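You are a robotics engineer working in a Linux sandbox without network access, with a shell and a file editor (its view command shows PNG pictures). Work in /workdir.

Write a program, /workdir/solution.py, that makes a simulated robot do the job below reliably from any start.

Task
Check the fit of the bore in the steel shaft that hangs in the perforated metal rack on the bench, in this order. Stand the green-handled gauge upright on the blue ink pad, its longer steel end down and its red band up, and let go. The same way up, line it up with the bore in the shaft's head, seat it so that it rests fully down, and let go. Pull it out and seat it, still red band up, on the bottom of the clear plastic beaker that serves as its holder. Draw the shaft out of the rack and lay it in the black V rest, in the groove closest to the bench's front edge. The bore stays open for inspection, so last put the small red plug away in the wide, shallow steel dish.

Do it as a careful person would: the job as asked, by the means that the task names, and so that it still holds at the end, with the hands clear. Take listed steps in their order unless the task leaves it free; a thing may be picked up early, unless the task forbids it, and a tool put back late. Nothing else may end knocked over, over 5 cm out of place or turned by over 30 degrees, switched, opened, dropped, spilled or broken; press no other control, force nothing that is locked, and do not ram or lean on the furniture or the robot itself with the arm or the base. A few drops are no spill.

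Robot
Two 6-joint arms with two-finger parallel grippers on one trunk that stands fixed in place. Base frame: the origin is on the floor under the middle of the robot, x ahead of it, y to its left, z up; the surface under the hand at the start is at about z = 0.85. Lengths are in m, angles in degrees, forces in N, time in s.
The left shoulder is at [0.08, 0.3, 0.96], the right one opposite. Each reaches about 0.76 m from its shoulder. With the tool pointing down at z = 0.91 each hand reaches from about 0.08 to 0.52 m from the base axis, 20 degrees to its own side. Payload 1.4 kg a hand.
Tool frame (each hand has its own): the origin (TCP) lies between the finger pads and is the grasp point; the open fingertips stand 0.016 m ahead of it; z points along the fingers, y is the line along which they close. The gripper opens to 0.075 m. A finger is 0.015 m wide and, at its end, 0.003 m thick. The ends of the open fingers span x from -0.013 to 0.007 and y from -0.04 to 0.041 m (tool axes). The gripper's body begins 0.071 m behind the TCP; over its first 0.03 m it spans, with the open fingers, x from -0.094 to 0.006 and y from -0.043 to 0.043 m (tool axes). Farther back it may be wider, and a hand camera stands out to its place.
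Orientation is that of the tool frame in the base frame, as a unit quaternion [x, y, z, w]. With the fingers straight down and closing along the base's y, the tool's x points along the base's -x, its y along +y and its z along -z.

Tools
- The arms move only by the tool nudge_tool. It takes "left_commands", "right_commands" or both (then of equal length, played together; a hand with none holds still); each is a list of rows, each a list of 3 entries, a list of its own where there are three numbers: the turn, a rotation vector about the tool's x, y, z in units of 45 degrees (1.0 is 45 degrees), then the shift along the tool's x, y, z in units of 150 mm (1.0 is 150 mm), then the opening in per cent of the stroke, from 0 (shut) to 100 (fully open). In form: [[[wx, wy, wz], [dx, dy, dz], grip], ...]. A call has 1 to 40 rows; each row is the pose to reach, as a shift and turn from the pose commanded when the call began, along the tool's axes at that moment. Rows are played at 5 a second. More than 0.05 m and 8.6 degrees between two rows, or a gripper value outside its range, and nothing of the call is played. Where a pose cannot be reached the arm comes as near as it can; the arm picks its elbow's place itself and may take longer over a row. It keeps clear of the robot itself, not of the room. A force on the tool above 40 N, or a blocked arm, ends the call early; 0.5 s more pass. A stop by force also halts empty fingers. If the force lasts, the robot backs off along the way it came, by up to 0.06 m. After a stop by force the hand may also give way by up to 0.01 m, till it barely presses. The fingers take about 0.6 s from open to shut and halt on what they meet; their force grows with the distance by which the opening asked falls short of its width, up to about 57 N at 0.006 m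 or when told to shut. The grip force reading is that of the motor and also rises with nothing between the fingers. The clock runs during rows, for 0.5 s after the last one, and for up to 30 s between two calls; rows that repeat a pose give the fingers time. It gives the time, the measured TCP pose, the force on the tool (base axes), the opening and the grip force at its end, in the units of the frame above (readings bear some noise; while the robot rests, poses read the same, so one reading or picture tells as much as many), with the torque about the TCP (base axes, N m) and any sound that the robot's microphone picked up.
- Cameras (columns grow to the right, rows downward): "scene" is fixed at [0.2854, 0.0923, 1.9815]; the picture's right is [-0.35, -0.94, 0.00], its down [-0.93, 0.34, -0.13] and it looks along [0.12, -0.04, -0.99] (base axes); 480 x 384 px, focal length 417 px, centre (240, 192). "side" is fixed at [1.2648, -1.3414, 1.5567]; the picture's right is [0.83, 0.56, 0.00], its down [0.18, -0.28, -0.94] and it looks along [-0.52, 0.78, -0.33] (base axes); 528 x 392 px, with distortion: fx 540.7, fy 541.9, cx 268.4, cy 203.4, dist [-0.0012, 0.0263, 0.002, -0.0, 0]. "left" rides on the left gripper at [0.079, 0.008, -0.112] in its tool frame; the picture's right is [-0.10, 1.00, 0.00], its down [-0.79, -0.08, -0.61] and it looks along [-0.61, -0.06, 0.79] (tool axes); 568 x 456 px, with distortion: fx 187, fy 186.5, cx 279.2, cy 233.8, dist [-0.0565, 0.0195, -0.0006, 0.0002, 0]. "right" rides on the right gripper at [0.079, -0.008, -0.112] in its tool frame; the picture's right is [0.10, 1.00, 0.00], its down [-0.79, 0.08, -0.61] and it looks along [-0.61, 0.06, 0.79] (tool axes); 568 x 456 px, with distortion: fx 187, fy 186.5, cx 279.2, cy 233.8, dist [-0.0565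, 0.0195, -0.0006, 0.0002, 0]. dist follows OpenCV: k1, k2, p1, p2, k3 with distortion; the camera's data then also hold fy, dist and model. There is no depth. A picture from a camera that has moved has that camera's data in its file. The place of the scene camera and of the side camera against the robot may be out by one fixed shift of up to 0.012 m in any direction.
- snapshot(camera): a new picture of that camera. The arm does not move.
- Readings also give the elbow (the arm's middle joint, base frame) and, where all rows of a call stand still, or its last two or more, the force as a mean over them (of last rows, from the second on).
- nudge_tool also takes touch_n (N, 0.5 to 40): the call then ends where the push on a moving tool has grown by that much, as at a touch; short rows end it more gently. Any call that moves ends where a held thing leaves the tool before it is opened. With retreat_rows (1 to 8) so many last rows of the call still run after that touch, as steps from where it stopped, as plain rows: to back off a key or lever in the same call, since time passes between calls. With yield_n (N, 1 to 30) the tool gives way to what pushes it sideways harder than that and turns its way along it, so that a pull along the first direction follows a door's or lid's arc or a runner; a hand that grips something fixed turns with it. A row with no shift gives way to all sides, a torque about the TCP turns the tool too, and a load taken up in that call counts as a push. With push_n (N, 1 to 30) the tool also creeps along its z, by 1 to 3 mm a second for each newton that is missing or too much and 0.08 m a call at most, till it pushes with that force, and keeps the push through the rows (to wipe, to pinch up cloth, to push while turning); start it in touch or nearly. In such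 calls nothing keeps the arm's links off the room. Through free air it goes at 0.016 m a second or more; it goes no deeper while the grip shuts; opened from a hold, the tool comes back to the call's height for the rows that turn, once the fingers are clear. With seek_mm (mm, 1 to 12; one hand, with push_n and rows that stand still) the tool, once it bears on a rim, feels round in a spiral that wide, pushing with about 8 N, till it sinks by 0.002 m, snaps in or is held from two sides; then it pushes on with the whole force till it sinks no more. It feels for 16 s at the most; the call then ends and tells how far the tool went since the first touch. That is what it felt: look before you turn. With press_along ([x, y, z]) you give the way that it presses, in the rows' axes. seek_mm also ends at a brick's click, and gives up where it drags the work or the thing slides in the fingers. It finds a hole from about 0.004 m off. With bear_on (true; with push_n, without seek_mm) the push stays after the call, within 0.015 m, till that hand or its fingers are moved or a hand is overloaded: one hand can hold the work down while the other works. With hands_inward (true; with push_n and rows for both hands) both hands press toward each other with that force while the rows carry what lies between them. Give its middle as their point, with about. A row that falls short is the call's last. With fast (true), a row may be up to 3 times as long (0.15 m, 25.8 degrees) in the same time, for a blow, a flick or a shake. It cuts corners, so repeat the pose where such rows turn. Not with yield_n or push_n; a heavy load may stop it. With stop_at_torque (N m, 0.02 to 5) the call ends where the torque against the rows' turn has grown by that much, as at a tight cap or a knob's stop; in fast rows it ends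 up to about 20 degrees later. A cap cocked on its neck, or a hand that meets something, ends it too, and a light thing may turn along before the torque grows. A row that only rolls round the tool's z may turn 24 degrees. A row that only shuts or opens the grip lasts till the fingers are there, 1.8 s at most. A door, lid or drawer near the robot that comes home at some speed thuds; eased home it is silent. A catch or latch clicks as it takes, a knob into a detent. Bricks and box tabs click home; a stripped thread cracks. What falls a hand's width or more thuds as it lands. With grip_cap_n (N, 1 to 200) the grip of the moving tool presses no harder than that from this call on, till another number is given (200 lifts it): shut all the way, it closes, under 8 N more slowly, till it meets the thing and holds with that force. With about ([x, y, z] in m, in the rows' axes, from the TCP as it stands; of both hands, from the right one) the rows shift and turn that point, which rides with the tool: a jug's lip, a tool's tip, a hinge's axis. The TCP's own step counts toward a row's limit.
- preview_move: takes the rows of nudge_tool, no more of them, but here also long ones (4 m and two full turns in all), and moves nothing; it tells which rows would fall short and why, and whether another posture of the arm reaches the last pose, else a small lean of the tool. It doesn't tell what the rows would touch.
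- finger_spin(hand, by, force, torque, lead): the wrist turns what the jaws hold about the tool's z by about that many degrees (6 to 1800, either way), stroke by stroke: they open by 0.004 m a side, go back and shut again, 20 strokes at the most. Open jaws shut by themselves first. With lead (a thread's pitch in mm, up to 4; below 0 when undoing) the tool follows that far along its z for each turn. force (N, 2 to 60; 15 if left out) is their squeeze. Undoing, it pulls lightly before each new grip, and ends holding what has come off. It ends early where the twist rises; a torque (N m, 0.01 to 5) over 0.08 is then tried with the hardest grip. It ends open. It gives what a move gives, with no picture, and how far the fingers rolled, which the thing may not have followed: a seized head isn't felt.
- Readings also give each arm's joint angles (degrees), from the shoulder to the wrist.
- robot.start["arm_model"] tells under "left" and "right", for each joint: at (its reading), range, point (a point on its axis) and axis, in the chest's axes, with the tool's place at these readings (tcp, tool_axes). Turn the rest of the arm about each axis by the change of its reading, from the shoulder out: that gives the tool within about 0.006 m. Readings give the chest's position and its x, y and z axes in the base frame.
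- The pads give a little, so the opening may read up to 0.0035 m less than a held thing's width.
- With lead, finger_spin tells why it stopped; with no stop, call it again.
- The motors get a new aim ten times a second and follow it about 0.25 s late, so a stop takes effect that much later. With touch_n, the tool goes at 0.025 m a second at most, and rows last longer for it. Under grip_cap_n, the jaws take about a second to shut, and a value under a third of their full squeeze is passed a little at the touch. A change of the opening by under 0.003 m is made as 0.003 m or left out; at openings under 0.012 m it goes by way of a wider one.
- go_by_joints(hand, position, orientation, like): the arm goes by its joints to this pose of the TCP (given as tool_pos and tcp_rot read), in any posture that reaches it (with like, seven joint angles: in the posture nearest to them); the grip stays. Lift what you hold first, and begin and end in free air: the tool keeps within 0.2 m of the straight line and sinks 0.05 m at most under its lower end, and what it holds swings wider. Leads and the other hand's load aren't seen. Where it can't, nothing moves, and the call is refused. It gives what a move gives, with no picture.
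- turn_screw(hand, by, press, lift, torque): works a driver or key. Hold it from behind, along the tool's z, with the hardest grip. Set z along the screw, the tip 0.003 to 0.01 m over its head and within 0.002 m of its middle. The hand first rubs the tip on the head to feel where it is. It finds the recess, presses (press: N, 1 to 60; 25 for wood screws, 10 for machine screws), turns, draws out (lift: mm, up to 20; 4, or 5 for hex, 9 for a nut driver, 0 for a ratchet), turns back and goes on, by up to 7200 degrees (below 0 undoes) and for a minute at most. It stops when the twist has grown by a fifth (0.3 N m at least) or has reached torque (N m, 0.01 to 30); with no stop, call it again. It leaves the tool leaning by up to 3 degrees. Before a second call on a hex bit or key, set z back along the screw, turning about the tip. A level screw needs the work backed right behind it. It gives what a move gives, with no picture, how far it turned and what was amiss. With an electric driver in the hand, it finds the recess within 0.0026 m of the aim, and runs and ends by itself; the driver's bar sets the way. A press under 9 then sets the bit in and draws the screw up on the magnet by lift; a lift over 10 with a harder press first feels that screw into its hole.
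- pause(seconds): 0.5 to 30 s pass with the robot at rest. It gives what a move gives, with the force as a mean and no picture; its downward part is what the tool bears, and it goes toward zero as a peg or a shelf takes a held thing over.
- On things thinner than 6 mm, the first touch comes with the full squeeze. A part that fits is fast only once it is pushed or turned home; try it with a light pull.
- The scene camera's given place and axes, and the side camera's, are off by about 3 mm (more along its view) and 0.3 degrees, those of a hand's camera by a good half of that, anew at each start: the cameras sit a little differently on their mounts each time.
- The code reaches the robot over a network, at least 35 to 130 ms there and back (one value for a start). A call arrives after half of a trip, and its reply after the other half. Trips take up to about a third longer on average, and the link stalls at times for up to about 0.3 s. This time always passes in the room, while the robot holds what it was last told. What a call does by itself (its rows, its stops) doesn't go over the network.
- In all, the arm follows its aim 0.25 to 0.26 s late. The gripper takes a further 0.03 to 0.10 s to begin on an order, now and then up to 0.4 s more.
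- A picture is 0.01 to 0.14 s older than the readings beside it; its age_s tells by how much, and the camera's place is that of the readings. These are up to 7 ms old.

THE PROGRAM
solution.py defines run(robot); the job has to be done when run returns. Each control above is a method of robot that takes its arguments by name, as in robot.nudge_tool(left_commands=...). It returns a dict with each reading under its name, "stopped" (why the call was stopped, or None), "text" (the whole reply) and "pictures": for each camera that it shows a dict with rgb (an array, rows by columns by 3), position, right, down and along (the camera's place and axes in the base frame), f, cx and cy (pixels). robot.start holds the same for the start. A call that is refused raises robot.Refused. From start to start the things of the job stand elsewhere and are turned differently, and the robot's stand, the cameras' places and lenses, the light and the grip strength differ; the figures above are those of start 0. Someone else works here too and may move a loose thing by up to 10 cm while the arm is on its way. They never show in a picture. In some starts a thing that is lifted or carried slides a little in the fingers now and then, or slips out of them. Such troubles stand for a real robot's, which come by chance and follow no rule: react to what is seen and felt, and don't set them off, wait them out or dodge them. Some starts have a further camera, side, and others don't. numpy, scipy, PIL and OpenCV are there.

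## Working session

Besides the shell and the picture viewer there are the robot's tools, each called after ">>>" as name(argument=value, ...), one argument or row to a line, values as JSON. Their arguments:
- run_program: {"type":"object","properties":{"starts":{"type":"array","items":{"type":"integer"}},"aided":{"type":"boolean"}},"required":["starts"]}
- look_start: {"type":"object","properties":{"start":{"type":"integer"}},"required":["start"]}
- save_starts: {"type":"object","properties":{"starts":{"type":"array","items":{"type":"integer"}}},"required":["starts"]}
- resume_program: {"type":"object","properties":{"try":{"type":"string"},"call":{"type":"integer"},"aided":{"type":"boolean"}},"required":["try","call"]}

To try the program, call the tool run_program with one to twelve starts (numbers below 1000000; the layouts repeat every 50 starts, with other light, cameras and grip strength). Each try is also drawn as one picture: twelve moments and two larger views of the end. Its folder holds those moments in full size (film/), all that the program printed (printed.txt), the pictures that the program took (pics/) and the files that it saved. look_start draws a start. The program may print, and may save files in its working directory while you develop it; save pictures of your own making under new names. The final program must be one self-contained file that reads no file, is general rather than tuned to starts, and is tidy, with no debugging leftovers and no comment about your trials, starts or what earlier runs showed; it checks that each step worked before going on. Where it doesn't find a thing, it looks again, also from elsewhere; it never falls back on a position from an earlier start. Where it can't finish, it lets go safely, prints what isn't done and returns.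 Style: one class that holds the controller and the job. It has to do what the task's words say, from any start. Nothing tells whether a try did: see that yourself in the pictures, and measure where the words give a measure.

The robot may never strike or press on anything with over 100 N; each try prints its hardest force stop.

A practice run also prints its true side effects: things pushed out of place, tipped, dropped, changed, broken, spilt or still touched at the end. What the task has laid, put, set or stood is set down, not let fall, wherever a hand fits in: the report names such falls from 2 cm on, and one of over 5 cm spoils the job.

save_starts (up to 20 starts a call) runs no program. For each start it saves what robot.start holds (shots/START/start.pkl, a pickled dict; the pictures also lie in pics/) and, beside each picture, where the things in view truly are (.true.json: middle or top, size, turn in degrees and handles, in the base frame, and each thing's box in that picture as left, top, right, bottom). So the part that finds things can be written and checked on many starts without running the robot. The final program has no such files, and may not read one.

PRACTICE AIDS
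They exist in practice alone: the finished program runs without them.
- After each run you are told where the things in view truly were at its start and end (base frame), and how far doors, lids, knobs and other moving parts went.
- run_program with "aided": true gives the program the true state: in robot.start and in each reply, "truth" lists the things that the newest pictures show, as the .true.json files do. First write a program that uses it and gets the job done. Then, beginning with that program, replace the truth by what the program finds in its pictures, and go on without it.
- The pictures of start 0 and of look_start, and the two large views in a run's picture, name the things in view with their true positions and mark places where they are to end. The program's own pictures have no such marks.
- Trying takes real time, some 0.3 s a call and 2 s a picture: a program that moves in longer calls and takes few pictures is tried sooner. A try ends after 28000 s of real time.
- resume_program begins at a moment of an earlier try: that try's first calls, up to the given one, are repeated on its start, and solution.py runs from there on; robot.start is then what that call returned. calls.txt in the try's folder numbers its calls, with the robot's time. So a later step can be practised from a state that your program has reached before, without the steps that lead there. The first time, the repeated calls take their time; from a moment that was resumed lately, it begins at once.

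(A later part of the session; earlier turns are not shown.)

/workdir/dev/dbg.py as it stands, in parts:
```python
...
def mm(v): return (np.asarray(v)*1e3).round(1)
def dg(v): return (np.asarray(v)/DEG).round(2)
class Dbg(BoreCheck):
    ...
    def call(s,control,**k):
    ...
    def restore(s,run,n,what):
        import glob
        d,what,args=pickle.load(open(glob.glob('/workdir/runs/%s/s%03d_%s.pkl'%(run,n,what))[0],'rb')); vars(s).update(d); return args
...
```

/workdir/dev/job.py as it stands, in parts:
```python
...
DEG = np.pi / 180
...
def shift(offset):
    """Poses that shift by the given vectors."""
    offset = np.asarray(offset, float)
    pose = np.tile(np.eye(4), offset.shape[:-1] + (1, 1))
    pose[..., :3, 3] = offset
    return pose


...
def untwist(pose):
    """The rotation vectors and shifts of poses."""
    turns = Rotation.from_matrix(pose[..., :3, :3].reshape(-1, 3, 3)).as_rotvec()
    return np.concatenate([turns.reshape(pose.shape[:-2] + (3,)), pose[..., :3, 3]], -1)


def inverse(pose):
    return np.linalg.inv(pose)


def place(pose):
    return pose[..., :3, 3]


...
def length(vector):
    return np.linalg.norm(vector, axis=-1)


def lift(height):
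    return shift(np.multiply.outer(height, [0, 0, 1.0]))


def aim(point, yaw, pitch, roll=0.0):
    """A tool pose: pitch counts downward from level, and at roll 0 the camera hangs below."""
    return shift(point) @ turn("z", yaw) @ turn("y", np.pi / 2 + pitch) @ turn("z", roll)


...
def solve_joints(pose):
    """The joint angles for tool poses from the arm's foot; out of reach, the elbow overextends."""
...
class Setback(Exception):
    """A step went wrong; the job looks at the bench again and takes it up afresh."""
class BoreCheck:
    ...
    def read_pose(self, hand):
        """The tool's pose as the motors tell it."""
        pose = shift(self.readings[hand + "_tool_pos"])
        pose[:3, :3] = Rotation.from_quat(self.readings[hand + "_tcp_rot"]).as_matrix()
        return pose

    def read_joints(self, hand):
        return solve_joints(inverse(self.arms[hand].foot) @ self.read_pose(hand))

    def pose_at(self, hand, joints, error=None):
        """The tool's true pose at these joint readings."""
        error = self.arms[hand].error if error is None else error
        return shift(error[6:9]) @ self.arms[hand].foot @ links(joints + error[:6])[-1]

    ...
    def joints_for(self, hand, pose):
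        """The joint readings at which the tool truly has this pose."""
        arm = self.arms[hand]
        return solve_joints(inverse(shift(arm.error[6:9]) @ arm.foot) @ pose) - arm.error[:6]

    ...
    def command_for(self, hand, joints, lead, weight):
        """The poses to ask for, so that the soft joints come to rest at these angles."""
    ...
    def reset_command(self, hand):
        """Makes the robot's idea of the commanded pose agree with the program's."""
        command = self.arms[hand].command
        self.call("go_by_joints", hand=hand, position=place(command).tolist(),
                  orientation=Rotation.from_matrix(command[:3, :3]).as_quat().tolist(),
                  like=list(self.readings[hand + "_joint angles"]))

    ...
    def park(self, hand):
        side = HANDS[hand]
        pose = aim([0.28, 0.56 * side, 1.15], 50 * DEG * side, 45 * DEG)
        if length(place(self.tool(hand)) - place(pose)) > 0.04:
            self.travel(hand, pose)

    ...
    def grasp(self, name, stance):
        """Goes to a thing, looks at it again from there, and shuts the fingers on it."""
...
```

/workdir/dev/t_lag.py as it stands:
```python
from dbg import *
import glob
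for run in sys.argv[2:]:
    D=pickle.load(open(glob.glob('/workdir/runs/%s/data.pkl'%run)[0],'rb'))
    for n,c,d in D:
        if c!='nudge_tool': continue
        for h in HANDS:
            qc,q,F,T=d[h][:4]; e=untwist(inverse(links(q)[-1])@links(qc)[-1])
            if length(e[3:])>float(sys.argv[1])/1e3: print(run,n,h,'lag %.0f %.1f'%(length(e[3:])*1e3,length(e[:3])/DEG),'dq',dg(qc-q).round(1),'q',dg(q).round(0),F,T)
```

```bash
cd /workdir && for r in 016 017 018 019; do echo "#### $r"; grep "==" runs/${r}_start21/log.txt | cut -c1-150; done; dev/lg 016_start21 'grasp' 60 | tail -45
```

```text
#### 016
== ramp -3 lag 35 mm 5.6 deg moved [-0.1  0.7 -0.9] dt 3.5 F [-0.2, -0.7, 4.1] 
== back lag 1 mm 0.4 deg moved [0.4 0.4 1.1] dt 1.2 F [-3.5, 2.6, -2.6] 
== ramp -4 lag 46 mm 7.7 deg moved [-0.7 -0.4 -1.5] dt 3.5 F [0.3, -0.7, 3.4] 
== back lag 1 mm 0.3 deg moved [ 0.2 -0.4  1.7] dt 1.2 F [-3.2, 1.4, -2.2] 
== ramp -5 lag 58 mm 9.5 deg moved [-0.3  0.2 -2.4] dt 3.5 F [-0.1, -0.5, 5.4] 
== back lag 2 mm 0.2 deg moved [1.  0.9 2.2] dt 1.2 F [0.6, -0.7, -0.4] 
== ramp -6 lag 69 mm 11.5 deg moved [-1.2 -1.2 -2.4] dt 3.5 F [1.2, -1.1, 6.4] 
== back lag 2 mm 0.1 deg moved [1.1 1.1 2.4] dt 1.2 F [-1.2, 0.0, -1.4] 
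== quick lag 81 mm 13.6 deg moved [-0.5 -0.2 -2.8] dt 0.9 F [1.6, -1.4, 8.6] 
== static 1 lag 84 mm 14.2 deg moved [ 0.2 -0.4  2.6] dt 1.3 F [-0.2, 0.8, 0.1] stopped in row 1 (le
== back lag 1 mm 0.2 deg moved [ 0.  -0.1  0. ] dt 1.2 F [-2.5, 1.2, -1.0] 
== lift lag 134 mm 20.7 deg moved [-0.1  1.  23.2] dt 2.4 F [0.2, -0.7, -3.1] stopped in row 7 (le
#### 017
== naive lag 34 mm 4.2 deg at [ 604.9   34.6 1010.8] pitch 17.9 dt 1.4 F [-1.7, 0.7, -6.7] [0.6   0.033 0.948] 1 
== naive lag 70 mm 9.6 deg at [ 599.1   37.2 1015.3] pitch 23.3 dt 1.3 F [-1.9, 1.0, -11.3] [0.599 0.031 0.95 ] 2 
== naive lag 86 mm 13.0 deg at [ 596.5   39.2 1039.4] pitch 26.6 dt 1.4 F [-3.7, 3.1, -13.4] [0.594 0.034 0.973] 1 
== naive lag 92 mm 15.4 deg at [ 592.3   40.5 1074.4] pitch 29.1 dt 1.3 F [-12.0, 6.1, -16.3] [0.588 0.037 1.008] 3 
== naive lag 112 mm 18.7 deg at [ 598.    38.5 1092.7] pitch 32.3 dt 1.4 F [-11.3, 6.2, -19.7] [0.591 0.035 1.024] 6 
== naive lag 196 mm 28.2 deg at [ 600.2   38.5 1048.5] pitch 41.9 dt 1.6 F [-0.2, 0.3, -9.9] [0.594 0.034 0.994] 9 stopped in row 4 (le
== naive lag 21 mm 2.9 deg at [ 603.1   37.1 1067.4] pitch 39.0 dt 0.8 F [-3.0, 1.7, -6.8] [0.595 0.034 0.993] 9 
== naive lag 57 mm 3.1 deg at [ 601.7   37.5 1071.4] pitch 38.8 dt 0.7 F [-2.9, 0.7, -3.9] [0.595 0.034 0.992] 10 
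== pause lag 72 mm 0.7 deg at [ 599.9   38.6 1056.3] pitch 41.1 dt 2.6 F [-1.5, 0.7, -8.2] [0.595 0.034 0.992] 10 
== pause lag 72 mm 0.7 deg at [ 599.9   38.6 1056.3] pitch 41.1 dt 2.8 F [-2.4, 1.0, -6.8] [0.595 0.034 0.992] 10 
== pause lag 72 mm 0.7 deg at [ 599.8   38.7 1056.3] pitch 41.1 dt 2.5 F [-2.0, 0.5, -6.2] [0.595 0.034 0.992] 10 
== static lag 72 mm 0.7 deg at [ 599.8   38.7 1056.3] pitch 41.1 dt 2.6 F [-2.1, 0.2, -6.2] [0.595 0.034 0.992] 10 
== naive lag 172 mm 0.8 deg at [ 600.    38.6 1057. ] pitch 41.1 dt 1.0 F [3.7, -2.7, -4.2] [0.595 0.034 0.992] 10 
#### 018
== lift lag 109 mm 17.9 deg moved [ -1.6   2.2 152.7] dq [ 0.  -0.7  1.5 -0.2 -0.2 -0. ] dt 5.0 F [-11.8, 7.9, -18.1] [0.599 0.032 1.097] 1  []
== up lag 107 mm 17.7 deg moved [-0.1  0.2 15.7] dq [ 0.1 -0.8  1.5 -0.2 -0.1 -0.1] dt 1.3 F [-6.9, 4.7, -15.3] [0.6   0.031 1.112] 1  []
== slow 1 lag 107 mm 17.8 deg moved [-0.5 -0.3  9.4] dq [ 0.  -0.9  1.7 -0.1 -0.2 -0. ] dt 2.6 F [-8.4, 4.2, -14.6] [0.599 0.031 1.122] 1  []
== st 2 lag 107 mm 17.8 deg moved [0.  0.  0.1] dq [ 0.  -0.9  1.6 -0.1 -0.2 -0. ] dt 0.9 F [-7.9, 3.6, -13.9] [0.599 0.031 1.122] 1  []
== st 4 lag 107 mm 17.8 deg moved [ 0.  -0.1  0.1] dq [-0.  -0.9  1.6 -0.  -0.3 -0. ] dt 1.4 F [-7.2, 3.8, -14.8] [0.599 0.031 1.122] 1  []
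== st 10 lag 107 mm 17.8 deg moved [0.  0.  0.2] dq [-0.  -0.9  1.5  0.  -0.3 -0. ] dt 2.5 F [-7.5, 3.5, -14.0] [0.599 0.031 1.122] 1  []
== down lag 158 mm 27.4 deg moved [ -5.6   3.2 -70.9] dq [ 0.   1.9  0.8  7.5 -0.3  0.2] dt 3.1 F [-1.6, 1.4, -2.4] [0.592 0.035 1.052] 5 stopped in r
#### 019
== pre L -84 rows 1 2 cmd 14 lag 84 mm 14.1 deg moved 2.3 0.4 stopped in row 3 (
== T1 False
== T7 L 60 rows 3 1 cmd 25 lag 60 mm 9.8 deg moved 0.9 0.2 
== T8 L 60 rows 3 6 cmd 25 lag 60 mm 9.8 deg moved 1.0 0.2 
== T9 L 66 rows 15 3 cmd 31 lag 66 mm 10.8 deg moved 1.0 0.2 
== T2 L -66 rows 3 6 cmd 26 lag 65 mm 10.7 deg moved 1.1 0.2 
== T3 L -70 rows 2 6 cmd 14 lag 68 mm 11.4 deg moved 0.7 0.2 
== T4 L -45 rows 3 6 cmd 25 lag 44 mm 7.3 deg moved 1.2 0.1 
== T4b L -54 rows 2 4 cmd 12 lag 53 mm 8.7 deg moved 1.3 0.1 
== T5 L 70 rows 2 6 cmd 15 lag 70 mm 11.5 deg moved 0.7 0.1 
== T5b L 80 rows 1 6 cmd 10 lag 80 mm 13.0 deg moved 0.9 0.2 
== T5c L 55 rows 3 6 cmd 26 lag 55 mm 9.0 deg moved 0.8 0.2 
== T10 L 70 rows 2 10 cmd 72 lag 70 mm 11.4 deg moved 2.6 0.4 
== T11 L 70 rows 15 3 cmd 72 lag 70 mm 11.5 deg moved 2.3 0.3 
== ramp -3 lag 35 mm 5.6 deg moved [-0.1 0.7 -0.9] dt 3.5 F [-0.2, -0.7, 4.1] 
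 #123 t251.3 l n3 at [604.3 25.6 1018.3] miss [-0.2 1.1 -0.9] dq [0.1 -0. -0.1 0.6 0.2 0.1] gap 43.2 w0.0 T[602 24 948]/0 
== back lag 1 mm 0.4 deg moved [0.4 0.4 1.1] dt 1.2 F [-3.5, 2.6, -2.6] 
 #124 t254.8 l n15 at [603.6 25.2 1016.8] miss [-0.9 0.7 -2.4] dq [0.1 -0. 0.2 0.3 0.2 0.1] gap 43.2 w-4.0 T[602 24 948]/0 
== ramp -4 lag 46 mm 7.7 deg moved [-0.7 -0.4 -1.5] dt 3.5 F [0.3, -0.7, 3.4] 
 #125 t256.0 l n3 at [603.8 24.8 1018.5] miss [-0.7 0.3 -0.7] dq [0. -0.1 0. 0.3 0.2 0.2] gap 43.2 w0.0 T[602 24 948]/0 
== back lag 1 mm 0.3 deg moved [0.2 -0.4 1.7] dt 1.2 F [-3.2, 1.4, -2.2] 
 #126 t259.5 l n15 at [603.5 25. 1016.] miss [-1. 0.5 -3.1] dq [0.1 0. 0.1 0.5 0.3 0.2] gap 43.2 w-5.0 T[602 23 948]/0 
== ramp -5 lag 58 mm 9.5 deg moved [-0.3 0.2 -2.4] dt 3.5 F [-0.1, -0.5, 5.4] 
 #127 t260.7 l n3 at [604.4 25.9 1018.3] miss [-0. 1.4 -0.9] dq [0.2 -0. 0.1 0.1 0.2 0.1] gap 43.2 w0.0 T[602 23 948]/0 
== back lag 2 mm 0.2 deg moved [1. 0.9 2.2] dt 1.2 F [0.6, -0.7, -0.4] 
 #128 t264.2 l n15 at [603.3 24.6 1015.8] miss [-1.2 0.2 -3.3] dq [-0. 0. 0.1 0.5 0.1 0.2] gap 43.2 w-6.0 T[602 23 948]/0 
== ramp -6 lag 69 mm 11.5 deg moved [-1.2 -1.2 -2.4] dt 3.5 F [1.2, -1.1, 6.4] 
 #129 t265.4 l n3 at [604.3 25.8 1018.3] miss [-0.1 1.3 -0.9] dq [0.2 -0.1 0.3 -0.2 0.2 0.1] gap 43.2 w0.0 T[602 23 948]/0 
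== back lag 2 mm 0.1 deg moved [1.1 1.1 2.4] dt 1.2 F [-1.2, 0.0, -1.4] 
 #130 t266.3 l n2 at [603.9 25.6 1015.4] miss [-0.6 1.1 -3.7] dq [0.1 0.1 0.1 0.4 0.2 0.3] gap 43.2 w-7.0 T[602 23 948]/0 
== quick lag 81 mm 13.6 deg moved [-0.5 -0.2 -2.8] dt 0.9 F [1.6, -1.4, 8.6] 
 #131 t267.6 l n1 at [604. 25.2 1018.1] miss [-0.4 0.7 -1.1] dq [0.1 -0.1 0.3 -0.2 0.2 0.2] gap 43.2 w-7.0 T[602 23 948]/0 stopped in row 1 (left hand): the arm was block
== static 1 lag 84 mm 14.2 deg moved [0.2 -0.4 2.6] dt 1.3 F [-0.2, 0.8, 0.1] stopped in row 1 (le
 #132 t268.8 l n3 at [604. 25.1 1018.1] miss [-0.4 0.6 -1.1] dq [0.1 -0. 0.3 -0.2 0.2 0.2] gap 43.2 w0.0 T[602 23 948]/0 
== back lag 1 mm 0.2 deg moved [0. -0.1 0.] dt 1.2 F [-2.5, 1.2, -1.0] 
 #133 t271.2 l n7 at [604.5 25.8 1041.] miss [-0.6 1.7 -27.9] dq [0.1 1.7 0.8 0.9 -0. 0.2] gap 43.2 w8.5 T[599 25 970]/3 stopped in row 7 (left hand): the arm was blocked
== lift lag 134 mm 20.7 deg moved [-0.1 1. 23.2] dt 2.4 F [0.2, -0.7, -3.1] stopped in row 7 (le
time: 271.2
left_tool_pos: [0.6071, 0.0348, 1.0297]
left_tcp_rot: [0.201, 0.776, -0.149, 0.579]
left_ft_force: [0.2, -0.7, -3.1]
left_ft_torque: [-0.06, -0.12, -0.03]
left_finger_gap: 0.0432
left_finger_force: 51.0
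left_joint angles: [24.9, 28.0, 0.0, 87.7, -9.1, 86.0, -1.3]
left_elbow: [0.191, 0.239, 1.193]
right_tool_pos: [0.2794, -0.5538, 1.1557]
right_tcp_rot: [0.366, 0.842, -0.162, 0.361]
right_ft_force: [-0.9, 0.2, 1.0]
right_ft_torque: [0.0, -0.04, -0.01]
right_finger_gap: 0.0673
right_finger_force: 0.1
right_joint angles: [-49.5, -9.5, 0.0, 81.6, 61.3, 88.7, -2.0]
right_elbow: [0.0451, -0.282, 1.2201]
left joints allow a turn about the tool's z of: [110.0, -120.0]
chest position: [0.0, 0.0001, 0.9598]
chest axes: [[1.0, 0.0, -0.0001], [0.0, 1.0, 0.0], [0.0001, 0.0, 1.0]]
stops so far: 2
stopped in row 7 (left hand): the arm was blocked; the commanded pose is now the measured one
```

```bash
cd /workdir && dev/lg 014_start0 'set_down' 70; cd dev; export OMP_NUM_THREADS=1 OPENBLAS_NUM_THREADS=1; python t_lag.py 45 014_start0 014_start21 | cut -c1-200
```

```text
 > set_down gauge
 > slide right
 #53 t117.2 r n4 at [462.4 -287.6 954.8] miss [-0.6 -0.3 -1.8] dq [-0. 0.2 -0.1 0.2 0.4 -0.4] gap 20.0 w2.6 T[468 -279 948]/1 
 #54 t118.6 r n4 at [462.5 -287.4 939.6] miss [-0.5 -0.1 -2.] dq [0. 0.2 -0.1 0.1 0.4 -0.3] gap 20.0 w2.6 T[468 -279 933]/1 
 > bear {'right': -1.0}
 #55 t120.2 r n5 at [461.8 -288.1 937.6] miss [-1.2 -0.8 -4.] dq [-0.1 0.2 0.4 -0.5 0.5 -0.5] gap 20.0 w-1.0 T[467 -279 933]/1 
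 > bear {'right': 0.0}
 #56 t121.7 r n5 at [463.2 -286.9 938.] miss [0.1 0.4 -3.5] dq [0.1 0.2 0.3 -0.7 0.3 0.4] gap 20.0 w0.0 T[468 -279 933]/2 
 #57 t123.1 r n3 at [462.9 -286.9 937.8] miss [-0.2 0.4 -3.7] dq [0.1 0.1 0.5 -0.8 0.3 0.6] gap 58.0 w0.0 
 #58 t125.2 r n8 at [449.6 -331.2 968.9] miss [0.7 1.2 -0.7] dq [0.2 0.2 -0.2 0.1 -0. 0.2] gap 58.0 w0.0 
 track gauge [15, 16] True q 0.40 moved [-3.2 0.8 -4.5] [0. -0.] err [-1.2 -1. -4.] tilt 0.0 true 0
 > bring gauge bore
PLAN gauge bore l:pad g128 l 0 p 0 q5 29 q6 1 | l:bore g128 l 0 p 0 q5 3 q6 1 1.1s
 > take gauge
 #61 t132.3 r n25 at [280. -560. 1151.8] miss [-0. 0. 1.9] dq [-0.2 -0. -0.3 0. -0.4 -0.] gap 58.0 w0.0 
 > grasp gauge
 #62 t140.6 l n36 at [453.3 -224.2 984.7] miss [-1. 2.6 -2.3] dq [0.1 -0.4 1.1 -0.6 0. -0.2] gap 67.0 w0.0 
 #63 t141.5 l n2 at [453.8 -226.6 987.7] miss [-0.6 0.2 0.7] dq [0. -0.2 0. 0.3 0.1 -0.] gap 67.0 w0.0 
 track gauge [17] True q 0.39 moved [1.4 -6.4 0.3] [-0. 0.] err [0.2 -7.4 -3.7] tilt 0.0 true 0
 #65 t145.2 l n14 at [466.4 -286.3 988.9] miss [-0.4 0.8 1.6] dq [0.1 -0.3 0.1 0.3 0.3 0.1] gap 67.0 w0.0 
 #66 t146.7 l n3 at [466.7 -286.6 989.2] miss [-0.1 0.5 1.9] dq [0. -0.3 -0.1 0.5 0.1 0.1] gap 26.4 w0.0 
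 > bear {'left': 2.6}
 #67 t148.3 l n5 at [467.3 -286.8 990.9] miss [0.5 0.3 3.6] dq [-0. -0.4 -0.3 0.8 -0.3 0.2] gap 26.4 w2.6 T[466 -279 933]/0 
 > slide left
 #68 t150.2 l n4 at [465.6 -284.6 990.] miss [-1.3 1.8 -21.3] dq [0. 0.7 1.7 -0. 0.2 0.1] gap 26.4 w2.6 T[462 -276 933]/2 stopped in row 4 (left hand): the arm was blocke
Traceback (most recent call last):
job.Setback: a move ended early: stopped in row 4 (left hand): the arm was blocked; the commanded pose is now the measured one
014_start0 68 left lag 65 8.4 dq [-0.3 -2.4 -3.  -2.9 -0.5  0.2] q [-50.  56.  62. -28.  28.   2.] [-1.1, 1.9, -0.3] [0.09, 0.02, 0.02]
014_start21 95 right lag 49 7.5 dq [-0.  -1.2 -2.4 -4.  -0.3  0.1] q [32. 31. 63.  7.  1. -2.] [-5.7, -3.3, -5.0] [0.06, -0.21, -0.04]
014_start21 96 right lag 69 10.7 dq [ 0.  -2.4 -2.  -6.3 -0.4  0.2] q [32. 31. 62.  7.  1. -2.] [-0.9, -0.5, -6.8] [0.02, -0.05, 0.02]
014_start21 97 right lag 55 8.6 dq [ 0.1 -1.6 -2.4 -4.6 -0.4  0.3] q [32. 31. 60.  9.  1. -2.] [-2.1, -1.6, -6.3] [-0.04, -0.01, 0.02]
014_start21 98 right lag 45 7.4 dq [ 0.1 -0.7 -2.5 -4.2 -0.2  0.3] q [32. 32. 57. 11.  1. -2.] [-6.9, -4.5, -7.9] [-0.02, -0.1, -0.03]
014_start21 122 left lag 87 14.3 dq [-0.3 -2.4 -3.  -8.9 -0.3  0.3] q [-25.  29.  95. -21.   4.   1.] [-3.5, 1.2, -8.1] [-0.08, -0.11, -0.06]
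014_start21 123 left lag 123 18.5 dq [-0.  -4.9 -3.9 -9.7  0.  -0.1] q [-25.  29.  93. -16.   4.   1.] [1.0, -1.3, -0.4] [0.09, 0.01, -0.02]
```

```bash
cd /workdir/dev; export OMP_NUM_THREADS=1 OPENBLAS_NUM_THREADS=1; python t_lag.py 62 019_start21 016_start21 018_start21 017_start21 | cut -c1-110; ls ../runs/019_start21 | head -20
```

```text
019_start21 127 left lag 68 11.3 dq [-0.1  2.5  1.8  7.  -0.3 -0.3] q [-25.  29.  95. -20.   4.   1.] [0.7, -0
019_start21 128 left lag 84 14.1 dq [-0.1  3.   2.2  8.8 -0.2 -0.3] q [-25.  29.  95. -20.   4.   1.] [0.4, 0.
019_start21 143 left lag 66 10.8 dq [-0.  -2.2 -1.8 -6.8 -0.1  0.1] q [-25.  29.  95. -20.   4.   1.] [-1.6, 0
019_start21 148 left lag 65 10.7 dq [ 0.   2.3  1.7  6.7 -0.2 -0.3] q [-25.  29.  95. -20.   4.   2.] [-0.2, 0
019_start21 154 left lag 68 11.4 dq [ 0.   2.4  1.8  7.2 -0.3 -0.2] q [-25.  29.  95. -20.   4.   2.] [0.5, -0
019_start21 161 left lag 65 10.7 dq [ 0.2  2.3  1.8  6.6 -0.2 -0.3] q [-25.  29.  95. -20.   4.   2.] [1.5, -0
019_start21 168 left lag 70 11.5 dq [-0.  -2.4 -1.8 -7.3 -0.   0. ] q [-25.  29.  94. -20.   4.   1.] [-1.4, 0
019_start21 169 left lag 80 13.0 dq [ 0.1 -2.6 -2.2 -8.2  0.1  0. ] q [-25.  29.  95. -21.   4.   1.] [-0.6, 0
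019_start21 172 left lag 70 11.4 dq [-0.  -2.3 -1.9 -7.2 -0.1 -0.1] q [-25.  29.  95. -20.   4.   1.] [-1.1, -
019_start21 174 left lag 70 11.5 dq [-0.  -2.3 -1.8 -7.3 -0.1 -0.1] q [-25.  29.  95. -20.   4.   1.] [-0.3, 0
016_start21 128 left lag 69 11.5 dq [ 0.   2.5  1.8  7.2 -0.2 -0.2] q [-25.  29.  95. -20.   4.   1.] [1.2, -1
016_start21 130 left lag 81 13.6 dq [-0.1  2.8  2.2  8.5 -0.3 -0.3] q [-25.  29.  95. -20.   4.   1.] [1.6, -1
016_start21 131 left lag 84 14.2 dq [-0.1  3.   2.   9.1 -0.3 -0.2] q [-25.  29.  95. -21.   4.   1.] [-0.2, 0
016_start21 133 left lag 134 20.7 dq [ -0.1  -5.3  -3.7 -11.8   0.2  -0.2] q [-25.  28.  88.  -9.   4.   1.] [
018_start21 122 left lag 109 17.9 dq [ -0.   -2.9  -4.4 -10.7   0.3   0.1] q [-25.  27.  62.  15.   4.   1.] [
018_start21 123 left lag 107 17.7 dq [ -0.1  -2.7  -4.3 -10.6   0.2   0.1] q [-25.  28.  56.  19.   4.   1.] [
018_start21 124 left lag 107 17.8 dq [ -0.   -2.6  -4.5 -10.7   0.4   0.1] q [-25.  29.  52.  22.   4.   1.] [
018_start21 125 left lag 107 17.8 dq [ -0.   -2.6  -4.4 -10.8   0.4   0.1] q [-25.  30.  52.  22.   4.   1.] [
018_start21 126 left lag 107 17.8 dq [  0.   -2.7  -4.3 -10.8   0.4   0.1] q [-25.  30.  52.  22.   4.   1.] [
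018_start21 127 left lag 107 17.8 dq [  0.   -2.7  -4.2 -10.9   0.4   0.1] q [-25.  30.  52.  22.   4.   1.] [
018_start21 128 left lag 158 27.4 dq [ -0.   -5.5  -3.6 -18.3   0.4  -0.2] q [-25.  30.  60.  24.   4.   1.] [
017_start21 123 left lag 70 9.6 dq [-0.1 -3.  -3.1 -3.5  0.1 -0.2] q [-25.  29.  84.   0.   4.   1.] [-1.9, 1.
017_start21 124 left lag 86 13.0 dq [-0.1 -3.2 -3.8 -6.   0.2 -0.3] q [-25.  29.  75.  12.   4.   1.] [-3.7, 3
017_start21 125 left lag 92 15.4 dq [-0.1 -2.4 -4.3 -8.7  0.2 -0.3] q [-25.  31.  63.  25.   4.   1.] [-12.0, 
017_start21 126 left lag 112 18.7 dq [ -0.1  -4.   -4.7 -10.    0.2  -0.3] q [-25.  38.  44.  40.   4.   1.] [
017_start21 127 left lag 268 28.2 dq [ -0.1  -9.5 -35.6  16.7   0.4  -0.7] q [-25.  53.  21.  58.   3.   2.] [
017_start21 128 left lag 168 2.9 dq [  0.   -0.4 -37.3  40.6   0.1   0. ] q [-25.  54.  17.  58.   3.   2.] [-
017_start21 129 left lag 248 3.1 dq [  0.   -5.  -47.2  55.3  -0.    0. ] q [-25.  55.  11.  63.   3.   2.] [-
017_start21 133 left lag 263 0.7 dq [  0.   -4.2 -53.6  58.6   0.1   0.1] q [-25.  54.  18.  59.   3.   2.] [-
017_start21 134 left lag 416 0.8 dq [ -0.  -13.  -80.1  93.9  -0.1   0.1] q [-25.  56.  13.  62.   3.   2.] [3
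calls.txt
data.pkl
film
film.png
log.txt
pics
printed.txt
solution.py
t030_shaft.pkl
v030_left.pkl
```

```bash
cd /workdir; grep -n "stopped" runs/018_start21/log.txt | cut -c1-330; cat runs/018_start21/solution.py; grep -n "stopped" runs/017_start21/log.txt | cut -c1-330; tail -12 runs/018_start21/calls.txt | cut -c1-200
```

```text
20:   #128 t263.3 l n10 at [ 598.    28.8 1125.2] miss [ -8.5   5.3 -53.9] dq [ 0.   1.9  0.8  7.5 -0.3  0.2] gap 43.2 w8.5 T[ 594   26 1052]/5 stopped in row 10 (left hand): the arm was blocked; the commanded pose is now the measured one 
21:== down lag 158 mm 27.4 deg moved [ -5.6   3.2 -70.9] dq [ 0.   1.9  0.8  7.5 -0.3  0.2] dt 3.1 F [-1.6, 1.4, -2.4] [0.592 0.035 1.052] 5 stopped in row 10 (l []
27:    if o['stopped']: raise Setback()
import sys,os; sys.path.insert(0,'/workdir/dev')
from dbg import *
import traceback
def run(robot):
    J=Dbg(robot); name,stance=J.restore('014_start21',116,'take'); h='left'; a=J.arms[h]
    def go(tag,rows,ws):
        q=np.array(rows); P=J.command_for(h,q,0*q,np.array(ws,float))
        R=[[(r[:3]/(45*DEG)).tolist(),(r[3:]/0.15).tolist(),0.0] for r in untwist(inverse(a.command)@P)]
        a.command=P[-1]; a.aim=q[-1]; a.weight=ws[-1]; p0=J.read_pose(h); t0=J.readings['time']
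        o=J.call('nudge_tool',left_commands=R); d=untwist(inverse(J.read_pose(h))@P[-1]); t=J.T['steel shaft']
        print('==',tag,'lag %.0f mm %.1f deg'%(1e3*length(d[3:]),length(d[:3])/DEG),'moved',mm(place(J.read_pose(h))-place(p0)),'dq',dg(J.read_joints(h)-a.aim).round(1),'dt %.1f'%(o['time']-t0),'F',o['left_ft_force'],t['c'],t['tilt'],(o['stopped'] or '')[:20],[k for k in o if 'reach' in k])
        if o['stopped']: raise Setback()
        return not o['stopped']
    try:
        J.park('right'); J.grasp(name,stance); q0=a.aim.copy(); T0=J.pose_at(h,q0)
        U=lambda zs: J.joints_for(h,lift(np.array(zs)/1000)@T0)
        W=8.5
        go('lift',U([0,2,6]+list(range(12,161,8))),[3,6,W]+[W]*19)
        go('up',U([160,164,168,170]),[W]*4)
        go('slow 1',U(np.linspace(171,180,10)),[W]*10);go('st 2',U([180]*2),[W]*2); go('st 4',U([180]*4),[W]*4); go('st 10',U([180]*10),[W]*10)
        go('down',U(np.linspace(178,160,10)),[W]*10)
        for w in (9,9.5,10,10.5,11): go('w %.1f'%w,U([160]*6),[w]*6)
    except Exception: print(traceback.format_exc())
18:   #127 t254.9 l n4 at [ 601.6   27.6 1056.4] miss [-7.5  5.2 40. ] dq [ -0.1  24.2 -73.2  77.8  -0.6   0.8] gap 42.9 w0.0 T[596  25 994]/9 stopped in row 4 (left hand): the arm was blocked; the commanded pose is now the measured one ['row 3 (row 3: the arm is stretched; short by 0.01 m and 0.0 degrees)']
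19:== naive lag 196 mm 28.2 deg at [ 600.2   38.5 1048.5] pitch 41.9 dt 1.6 F [-0.2, 0.3, -9.9] [0.594 0.034 0.994] 9 stopped in row 4 (le
117 236.9 s nudge_tool
118 242.3 s nudge_tool
119 242.3 s snapshot
120 245.0 s nudge_tool
121 246.5 s nudge_tool
122 251.5 s nudge_tool
123 252.8 s nudge_tool
124 255.4 s nudge_tool
125 256.3 s nudge_tool
126 257.7 s nudge_tool
127 260.2 s nudge_tool
128 263.3 s nudge_tool
```

```bash
cd /workdir; cat > solution.py <<'EOF'
import sys,os; sys.path.insert(0,'/workdir/dev')
from dbg import *
import traceback
def run(robot):
    J=Dbg(robot); name,stance=J.restore('014_start21',116,'take'); h='left'; a=J.arms[h]; W=8.5
    def go(tag,rows,ws=None,show=True):
        q=np.array(rows); ws=[W]*len(q) if ws is None else ws; P=J.command_for(h,q,0*q,np.array(ws,float))
        R=[[(r[:3]/(45*DEG)).tolist(),(r[3:]/0.15).tolist(),0.0] for r in untwist(inverse(a.command)@P)]
        c0=a.command; a.command=P[-1]; a.aim=q[-1]; a.weight=ws[-1]; p0=J.read_pose(h); t0=J.readings['time']
        o=J.call('nudge_tool',left_commands=R); d=untwist(inverse(J.read_pose(h))@P[-1]); t=J.T['steel shaft']
        if show or o['stopped']: print('==',tag,'n',len(q),'ask',mm(place(P[-1])-place(c0)),'moved',mm(place(J.read_pose(h))-place(p0)),'lag %.0f'%(1e3*length(d[3:])),'dq',dg(J.read_joints(h)-a.aim).round(1),'dt %.1f'%(o['time']-t0),(o['stopped'] or '')[:52][-12:],[k for k in o if 'reach' in k] or '')
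        if o['stopped']:
            a.command=J.read_pose(h); a.aim=J.read_joints(h); a.weight=0
            J.reset_command(h)
            q1=a.aim; q2=J.joints_for(h,lift(-0.03)@B[0]); go('recover',np.linspace(q1,q2,15),np.linspace(0,W,15)); go('up',U([-20,-10,0,0]),None,False)
        return not o['stopped']
    try:
        J.park('right'); J.grasp(name,stance); q0=a.aim.copy(); B=[J.pose_at(h,q0)]
        U=lambda zs: J.joints_for(h,lift(np.array(zs)/1000)@B[0])
        V=lambda xs: J.joints_for(h,shift(np.array(xs,float)/1000)@B[0])
        go('lift',U([0,2,6]+list(range(12,161,8))),[3,6,W]+[W]*19)
        B[0]=J.pose_at(h,a.aim); go('away',V(np.linspace([0,0,0],[-150,60,0],20)))
        B[0]=J.pose_at(h,a.aim)
        def fresh(): go('fresh',U([-10,-25,-40,-50,-50,-40,-25,-10,0,0]),None)
        go('low',U(np.linspace(-6,-60,8))); go('high',U(np.linspace(-54,0,8)))
        go('X1 down 3',U([-1,-2,-3]))
        go('X2 down 8',U([-5,-7,-8]))
        go('X2 down 16',U([-11,-14,-16]))
        fresh()
        go('X3 side 2',V([[0,1,0],[0,2,0],[0,2,0]]))
        fresh()
        go('X5 down 14',U(np.linspace(-2,-14,5)))
        fresh()
        go('X5 down 30',U(np.linspace(-5,-30,5)))
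        fresh()
        go('X5 down 45',U(np.linspace(-5,-45,5)))
        fresh()
        go('X7 down 20 + rest',U(list(np.linspace(-5,-20,4))+[-20]*10))
        fresh()
        go('X8 dip to -20',U([-10,-25,-40,-50,-40,-30,-20,-20]))
        fresh()
        go('X9 wiggle to -20',U([-10,-25,-40,-50,-35,-15,0,10,0,-10,-20,-20]))
        fresh()
        go('X10 down 20 and side 30',V(np.linspace([0,5,-3],[0,30,-20],6)))
    except Exception: print(traceback.format_exc())
EOF
```

```text
(no output)
```

>>> resume_program(
  try="014_start21",
  call=116,
  aided=true,
)

```text
start 21: the program ran to its end; ended at 264 s after 12 calls; force stops 0; side effects: bench shaft is still touched; picture: runs/020_start21/film.png
truly, at the start (base frame, m): green plug gauge middle [0.397, -0.02, 0.863], turned -90.0 degrees; ink pad top [0.396, -0.201, 0.864], turned 94.0 degrees; shaft bore at A4 top [0.6, 0.032, 0.999], turned -90.0 degrees; beaker top [0.511, -0.166, 0.854], turned -31.0 degrees; steel shaft middle [0.6, 0.032, 0.948], turned -16.0 degrees; black V rest front groove top [0.56, -0.3, 0.868], turned -90.0 degrees; red bore plug middle [0.412, 0.03, 0.867], turned -166.0 degrees; steel parts dish middle [0.439, 0.178, 0.871], turned 177.0 degrees; ink pad middle [0.36, -0.203, 0.858], turned 94.0 degrees; plastic beaker middle [0.511, -0.166, 0.893], turned -31.0 degrees; right bench drawer middle [0.433, -0.429, 0.74], slid to 0.0 (shut 0.0, open 0.34); leak tester start button middle [0.56, 0.528, 0.886], slid to -0.0 (shut 0.0, open 0.004); leak tester power switch middle [0.557, 0.577, 0.879], turned to 0.0 degrees (shut 0.0, open 90.0); route card middle [0.61, -0.65, 0.85], turned -86.0 degrees
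truly, at the end (base frame, m): green plug gauge middle [0.518, -0.163, 0.922], turned -179.0 degrees; ink pad top [0.396, -0.201, 0.864], turned 94.0 degrees; shaft bore at A4 top [0.454, 0.091, 1.143], turned -91.0 degrees; beaker top [0.511, -0.166, 0.854], turned -31.0 degrees; steel shaft middle [0.456, 0.09, 1.092], turned -17.0 degrees; black V rest front groove top [0.56, -0.3, 0.868], turned -90.0 degrees; red bore plug middle [0.412, 0.03, 0.867], turned -166.0 degrees; steel parts dish middle [0.437, 0.173, 0.871], turned 172.0 degrees; plastic beaker middle [0.511, -0.166, 0.892], turned -31.0 degrees; ink pad middle [0.36, -0.203, 0.858], turned 94.0 degrees; clamp wedge bolt middle [0.77, 0.39, 1.138], slid to 0.0 (shut 0.0, open 0.072)
truly, parts that move: right bench drawer slides from 0 (shut) to 340 (open) mm: 0 at the start, 0 to 0 on the way, 0 at the end; leak tester start button slides from 0 (shut) to 4 (open) mm: -0 at the start, -0 to -0 on the way, -0 at the end; leak tester power switch turns from 0 (shut) to 90 (open) degrees: 0 at the start, 0 to 0 on the way, 0 at the end; laser marker door turns from 0 (shut) to 115 (open) degrees: 0 at the start, 0 to 0 on the way, 0 at the end; clamp wedge bolt slides from 0 (shut) to 72 (open) mm: 0 at the start, 0 to 0 on the way, 0 at the end
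```

```bash
cd /workdir; grep "==\|Error\|Setback\|Refused" runs/020_start21/log.txt | sed 's/  */ /g' | cut -c1-190; tail -5 runs/020_start21/log.txt | cut -c1-250
```

```text
== lift n 22 ask [ -4.9 3.5 264.7] moved [ -1.6 2.3 152.7] lag 109 dq [ 0.2 -0.7 1.6 -0.4 0.2 -0. ] dt 5.0 
== away n 20 ask [-143.1 59.4 -16.4] moved [-144.5 58.7 -1.3] lag 93 dq [ 0.1 0.8 -0.1 0.1 0.1 0.1] dt 4.5 
== low n 8 ask [ 5. -2.5 -59.4] moved [ -26.5 13. -131.9] lag 169 dq [-0. 2.7 1.9 11.8 -0.1 0.4] dt 2.7 s blocked; t 
== recover n 15 ask [ 27.4 -14.2 195.7] moved [ 26.1 -18.1 101.7] lag 108 dq [ 0.3 0.8 1.1 1.2 -0.2 -0. ] dt 3.5 
Refused: row 1 steps farther than a row can; nothing moved
           ~~~~~~~~~~~~^^
Refused: row 1 steps farther than a row can; nothing moved
```

```bash
cd /workdir; cat > solution.py <<'EOF'
import sys,os; sys.path.insert(0,'/workdir/dev')
from dbg import *
import traceback
def run(robot):
    J=Dbg(robot); name,stance=J.restore('014_start21',116,'take'); h='left'; a=J.arms[h]; W=8.5
    def go(tag,rows,ws=None,show=True,depth=0,**k):
        q=np.array(rows); ws=[W]*len(q) if ws is None else ws; P=J.command_for(h,q,0*q,np.array(ws,float))
        R=[[(r[:3]/(45*DEG)).tolist(),(r[3:]/0.15).tolist(),0.0] for r in untwist(inverse(a.command)@P)]
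        c0=a.command; a.command=P[-1]; a.aim=q[-1]; a.weight=ws[-1]; p0=J.read_pose(h); t0=J.readings['time']; j0=J.read_joints(h)
        o=J.call('nudge_tool',left_commands=R,**k); d=untwist(inverse(J.read_pose(h))@P[-1]); S=lambda p: solve_joints(inverse(a.foot)@p)
        if show or o['stopped']: print('==',tag,'BLOCKED' if o['stopped'] else 'ok','err0',dg(S(c0)-j0)[1:4].round(1),'askq',dg(S(P[-1])-S(c0))[1:4].round(1),*([] if o['stopped'] else ['err',dg(S(P[-1])-J.read_joints(h))[1:4].round(1),'moved',mm(place(J.read_pose(h))-place(p0)).round(0),'lag %.0f'%(1e3*length(d[3:]))]),[k for k in o if 'reach' in k] or '')
        if o['stopped']:
            a.command=J.read_pose(h); a.aim=J.read_joints(h); a.weight=0
            J.reset_command(h)
            if depth>2: raise Setback()
            q1=a.aim; q2=J.joints_for(h,B[0]); go('recover',np.linspace(q1,q2,15),np.linspace(0,W,15),False,depth+1)
        return not o['stopped']
    def to(off,tag,n=None,show=True,**k):
        q2=J.joints_for(h,shift(np.array(off,float)/1000)@B[0]); n=n or 3+int(np.abs(q2-a.aim).max()/DEG/3)
        return go(tag,np.linspace(a.aim,q2,n+1)[1:],None,show,**k)
    try:
        J.park('right'); J.grasp(name,stance); q0=a.aim.copy(); B=[J.pose_at(h,q0)]
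        U=lambda zs: J.joints_for(h,lift(np.array(zs)/1000)@B[0])
        V=lambda xs: J.joints_for(h,shift(np.array(xs,float)/1000)@B[0])
        go('lift',U([0,2,6]+list(range(12,161,8))),[3,6,W]+[W]*19)
        B[0]=J.pose_at(h,a.aim); go('away',V(np.linspace([0,0,0],[-150,60,0],20)))
        B[0]=J.pose_at(h,a.aim); print('== q',dg(a.aim))
        go('static',[a.aim]*3)
        for d in (4,15,50):
            for nm,v in (('up',[0,0,1]),('down',[0,0,-1]),('out',[1,0,0]),('in',[-1,0,0]),('side',[.5,.86,0])):
                if to(np.array(v)*d,'%s %d'%(nm,d)):
                    go('  static',[a.aim]*2,show=False)
                    to([0,0,0],'   back')
        def down_up(tag,zs): 
            go(tag,U(zs)) and to([0,0,0],'   back')
        down_up('down 50 up 10',[-10,-20,-30,-40,-50,-50,-45,-40])
        down_up('down 50 up 30',[-10,-20,-30,-40,-50,-50,-40,-30,-20])
        down_up('down 50 rest',[-10,-20,-30,-40,-50]+[-50]*8)
        down_up('up 50 rest',[10,20,30,40,50]+[50]*8)
        to([0,0,-50],'down touch',touch_n=30) and to([0,0,0],'   back')
        to([0,0,-50],'down fast',fast=True) and to([0,0,0],'   back')
        c=J.command_for(h,U([-50])[0],np.zeros(6),W); a.command=c; p0=J.read_pose(h); J.reset_command(h); a.aim=U([-50])[0]; print('== joints down',mm(place(J.read_pose(h))-place(p0)),J.readings['stopped'])
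        to([0,0,0],'   back')
        to([0,0,-50],'down yield',yield_n=30) and to([0,0,0],'   back')
    except Exception: print(traceback.format_exc())
EOF
```

```text
(no output)
```

>>> resume_program(
  try="014_start21",
  call=116,
)

```text
start 21: the program ran to its end; ended at 422 s after 95 calls; force stops 0; side effects: plug dish was pushed out of place; bench shaft is still touched; picture: runs/021_start21/film.png
truly, at the start (base frame, m): green plug gauge middle [0.397, -0.02, 0.863], turned -90.0 degrees; ink pad top [0.396, -0.201, 0.864], turned 94.0 degrees; shaft bore at A4 top [0.6, 0.032, 0.999], turned -90.0 degrees; beaker top [0.511, -0.166, 0.854], turned -31.0 degrees; steel shaft middle [0.6, 0.032, 0.948], turned -16.0 degrees; black V rest front groove top [0.56, -0.3, 0.868], turned -90.0 degrees; red bore plug middle [0.412, 0.03, 0.867], turned -166.0 degrees; steel parts dish middle [0.439, 0.178, 0.871], turned 177.0 degrees; ink pad middle [0.36, -0.203, 0.858], turned 94.0 degrees; plastic beaker middle [0.511, -0.166, 0.893], turned -31.0 degrees; right bench drawer middle [0.433, -0.429, 0.74], slid to 0.0 (shut 0.0, open 0.34); leak tester start button middle [0.56, 0.528, 0.886], slid to -0.0 (shut 0.0, open 0.004); leak tester power switch middle [0.557, 0.577, 0.879], turned to 0.0 degrees (shut 0.0, open 90.0); route card middle [0.61, -0.65, 0.85], turned -86.0 degrees
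truly, at the end (base frame, m): green plug gauge middle [0.518, -0.163, 0.922], turned -179.0 degrees; ink pad top [0.396, -0.201, 0.864], turned 94.0 degrees; shaft bore at A4 top [0.46, 0.088, 1.129], turned -93.0 degrees; beaker top [0.511, -0.166, 0.854], turned -31.0 degrees; steel shaft middle [0.469, 0.082, 1.08], turned -18.0 degrees; black V rest front groove top [0.56, -0.3, 0.868], turned -90.0 degrees; red bore plug middle [0.412, 0.03, 0.867], turned -166.0 degrees; steel parts dish middle [0.434, 0.143, 0.871], turned 139.0 degrees; plastic beaker middle [0.511, -0.166, 0.892], turned -31.0 degrees; ink pad middle [0.36, -0.203, 0.858], turned 94.0 degrees; clamp wedge bolt middle [0.77, 0.39, 1.138], slid to 0.0 (shut 0.0, open 0.072)
truly, parts that move: right bench drawer slides from 0 (shut) to 340 (open) mm: 0 at the start, 0 to 0 on the way, 0 at the end; leak tester start button slides from 0 (shut) to 4 (open) mm: -0 at the start, -0 to -0 on the way, -0 at the end; leak tester power switch turns from 0 (shut) to 90 (open) degrees: 0 at the start, 0 to 0 on the way, 0 at the end; laser marker door turns from 0 (shut) to 115 (open) degrees: 0 at the start, 0 to 0 on the way, 0 at the end; clamp wedge bolt slides from 0 (shut) to 72 (open) mm: 0 at the start, 0 to 0 on the way, 0 at the end
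```

```bash
cd /workdir; grep "==\|Error\|Setback\|Refused" runs/021_start21/log.txt | sed 's/  */ /g; s/\[ /[/g; s/ \]/]/g' | cut -c1-150
```

```text
== lift ok err0 [0.6 -0.5 0.4] askq [-5.3 -36.7 24.2] err [-2.8 -4.5 -10.3] moved [-1. 2. 152.] lag 108 
== away ok err0 [-2.8 -4.5 -10.3] askq [-36.5 43.6 -6.2] err [-3.4 -2.7 -10.9] moved [-144. 59. -2.] lag 94 
== q [-26.26 -9.64 103.83 8.94 2.68 0.81]
== static ok err0 [-3.4 -2.7 -10.9] askq [0. 0. 0.] err [-3.4 -2.7 -11.] moved [-0. 0. -0.] lag 94 
== up 4 ok err0 [-3.4 -2.7 -11.] askq [0.2 -1. 0.9] err [-3.2 -3.8 -10.9] moved [-1. 0. -3.] lag 100 
== back BLOCKED err0 [-3.3 -3.8 -11.] askq [-0.2 1. -0.9] 
== down 4 BLOCKED err0 [-3.5 -3.9 -12.3] askq [-0.1 1. -0.9] 
== recover BLOCKED err0 [-2. -2.1 -7.9] askq [-6. -6.4 -23.8] 
== out 4 ok err0 [-3.7 -3.4 -12.7] askq [0.8 -0.6 -0.1] err [-3. -3.8 -12.7] moved [1. 0. 2.] lag 105 
== back ok err0 [-3. -3.7 -12.7] askq [-0.8 0.6 0.1] err [-3.6 -3.2 -12.6] moved [-1. -1. 0.] lag 105 
== in 4 BLOCKED err0 [-3.6 -3.2 -12.6] askq [-0.8 0.6 0.1] 
== side 4 ok err0 [-3.5 -3.8 -12.4] askq [0.1 -0.1 0.] err [-3.4 -3.9 -12.2] moved [1. 2. 0.] lag 108 
== back ok err0 [-3.4 -3.9 -12.3] askq [-0.1 0.1 -0.] err [-3.5 -3.7 -12.4] moved [-1. -2. 0.] lag 108 
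== up 15 ok err0 [-3.5 -3.7 -12.4] askq [0.6 -4. 3.4] err [-2.8 -4. -11.3] moved [-0. 1. 22.] lag 101 
== back BLOCKED err0 [-2.8 -3.9 -11.4] askq [-0.6 4. -3.4] 
== down 15 BLOCKED err0 [-3.4 -4.2 -12.] askq [-0.4 3.8 -3.4] 
== out 15 ok err0 [-3.4 -3.7 -12.4] askq [2.8 -2.5 -0.4] err [-2.3 -4. -12.6] moved [10. 1. 6.] lag 103 
== back ok err0 [-2.3 -4. -12.6] askq [-2.8 2.5 0.4] err [-3.4 -2.4 -12.1] moved [-8. -1. 6.] lag 95 
== in 15 ok err0 [-3.4 -2.4 -12.1] askq [-2.8 2.3 0.6] err [-3.4 -2.2 -11.6] moved [-14. -1. 3.] lag 91 
== back ok err0 [-3.4 -2.2 -11.6] askq [2.8 -2.3 -0.6] err [-2.3 -4.1 -12.3] moved [8. 3. -9.] lag 102 
== side 15 ok err0 [-2.3 -4.1 -12.3] askq [0.3 -0.3 0.] err [-2.1 -3.9 -12.1] moved [7. 12. 4.] lag 98 
== back ok err0 [-2.1 -3.9 -12.1] askq [-0.3 0.3 -0.] err [-2.4 -3.5 -12.4] moved [-6. -12. 0.] lag 98 
== up 50 ok err0 [-2.4 -3.5 -12.4] askq [2.9 -14.2 11.4] err [-2.2 -3.8 -11.3] moved [1. -0. 53.] lag 93 
== back BLOCKED err0 [-2.2 -3.7 -11.4] askq [-2.9 14.2 -11.4] 
== down 50 BLOCKED err0 [-3.3 -3.9 -12.3] askq [-0.8 12. -11.3] 
== recover BLOCKED err0 [-1.1 -0.8 -4.8] askq [-4.8 -16.5 -12.4] 
== recover BLOCKED err0 [-1.4 -2. -6.3] askq [-5.4 -6.4 -22.9] 
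== out 50 ok err0 [-3.6 -3.8 -12.3] askq [9.6 -9. -0.7] err [-2.4 -3.8 -12.8] moved [43. -0. 9.] lag 104 
== back ok err0 [-2.4 -3.7 -13.] askq [-9.6 9. 0.7] err [-3.5 -2.5 -11.9] moved [-42. -1. 4.] lag 96 
== in 50 ok err0 [-3.5 -2.5 -11.9] askq [-9.2 7. 2.5] err [-3.2 -2.2 -11.7] moved [-50. 0. 4.] lag 87 
== back ok err0 [-3.2 -2.2 -11.7] askq [9.2 -7. -2.5] err [-2.2 -4.2 -12.6] moved [42. 2. -11.] lag 103 
== side 50 ok err0 [-2.2 -4.2 -12.6] askq [1.7 -1.5 0.2] err [-2. -4.1 -12.2] moved [25. 42. 3.] lag 99 
== back BLOCKED err0 [-2. -4.1 -12.2] askq [-1.7 1.5 -0.2] 
== down 50 up 10 ok err0 [-3.4 -3.6 -12.6] askq [-0.8 9.8 -9.] err [-3.5 -4. -11.6] moved [0. 0. -40.] lag 108 
== back ok err0 [-3.5 -4. -11.6] askq [0.8 -9.8 9.] err [-2.5 -4. -11.] moved [-0. 0. 49.] lag 98 
== down 50 up 30 ok err0 [-2.5 -4. -11.] askq [-0.6 5. -4.5] err [-3.1 -3.8 -11.1] moved [1. -1. -23.] lag 101 
== back ok err0 [-3.1 -3.8 -11.1] askq [0.6 -5. 4.5] err [-2.5 -3.9 -11.4] moved [-2. 1. 22.] lag 98 
== down 50 rest BLOCKED err0 [-2.5 -3.9 -11.4] askq [-0.8 12. -11.3] 
== up 50 rest ok err0 [-3.3 -4. -12.3] askq [2.9 -14.2 11.4] err [-2.3 -3.8 -11.4] moved [-0. 1. 62.] lag 94 
== back BLOCKED err0 [-2.3 -3.8 -11.4] askq [-2.9 14.2 -11.4] 
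== recover BLOCKED err0 [-1.5 -1.8 -6.8] askq [-6.1 -4.9 -24.9] 
== down touch BLOCKED err0 [-3.5 -3.6 -12.8] askq [-0.8 12. -11.3] 
== recover BLOCKED err0 [-0.5 -0.1 -1.4] askq [-5. -17.2 -13.2] 
== down fast BLOCKED err0 [-3.3 -4.1 -12.4] askq [-0.8 12. -11.3] 
== recover BLOCKED err0 [-0.4 0. -0.7] askq [-5.3 -17.1 -13.5] 
== joints down [-2.6 0.1 -42.6] None
== back ok err0 [-3.5 -2.7 -13.7] askq [0.8 -12. 11.3] err [-2.5 -4.2 -11.4] moved [0. 1. 53.] lag 101 
== down yield BLOCKED err0 [-2.5 -4.2 -11.4] askq [-0.8 12. -11.3] 
```

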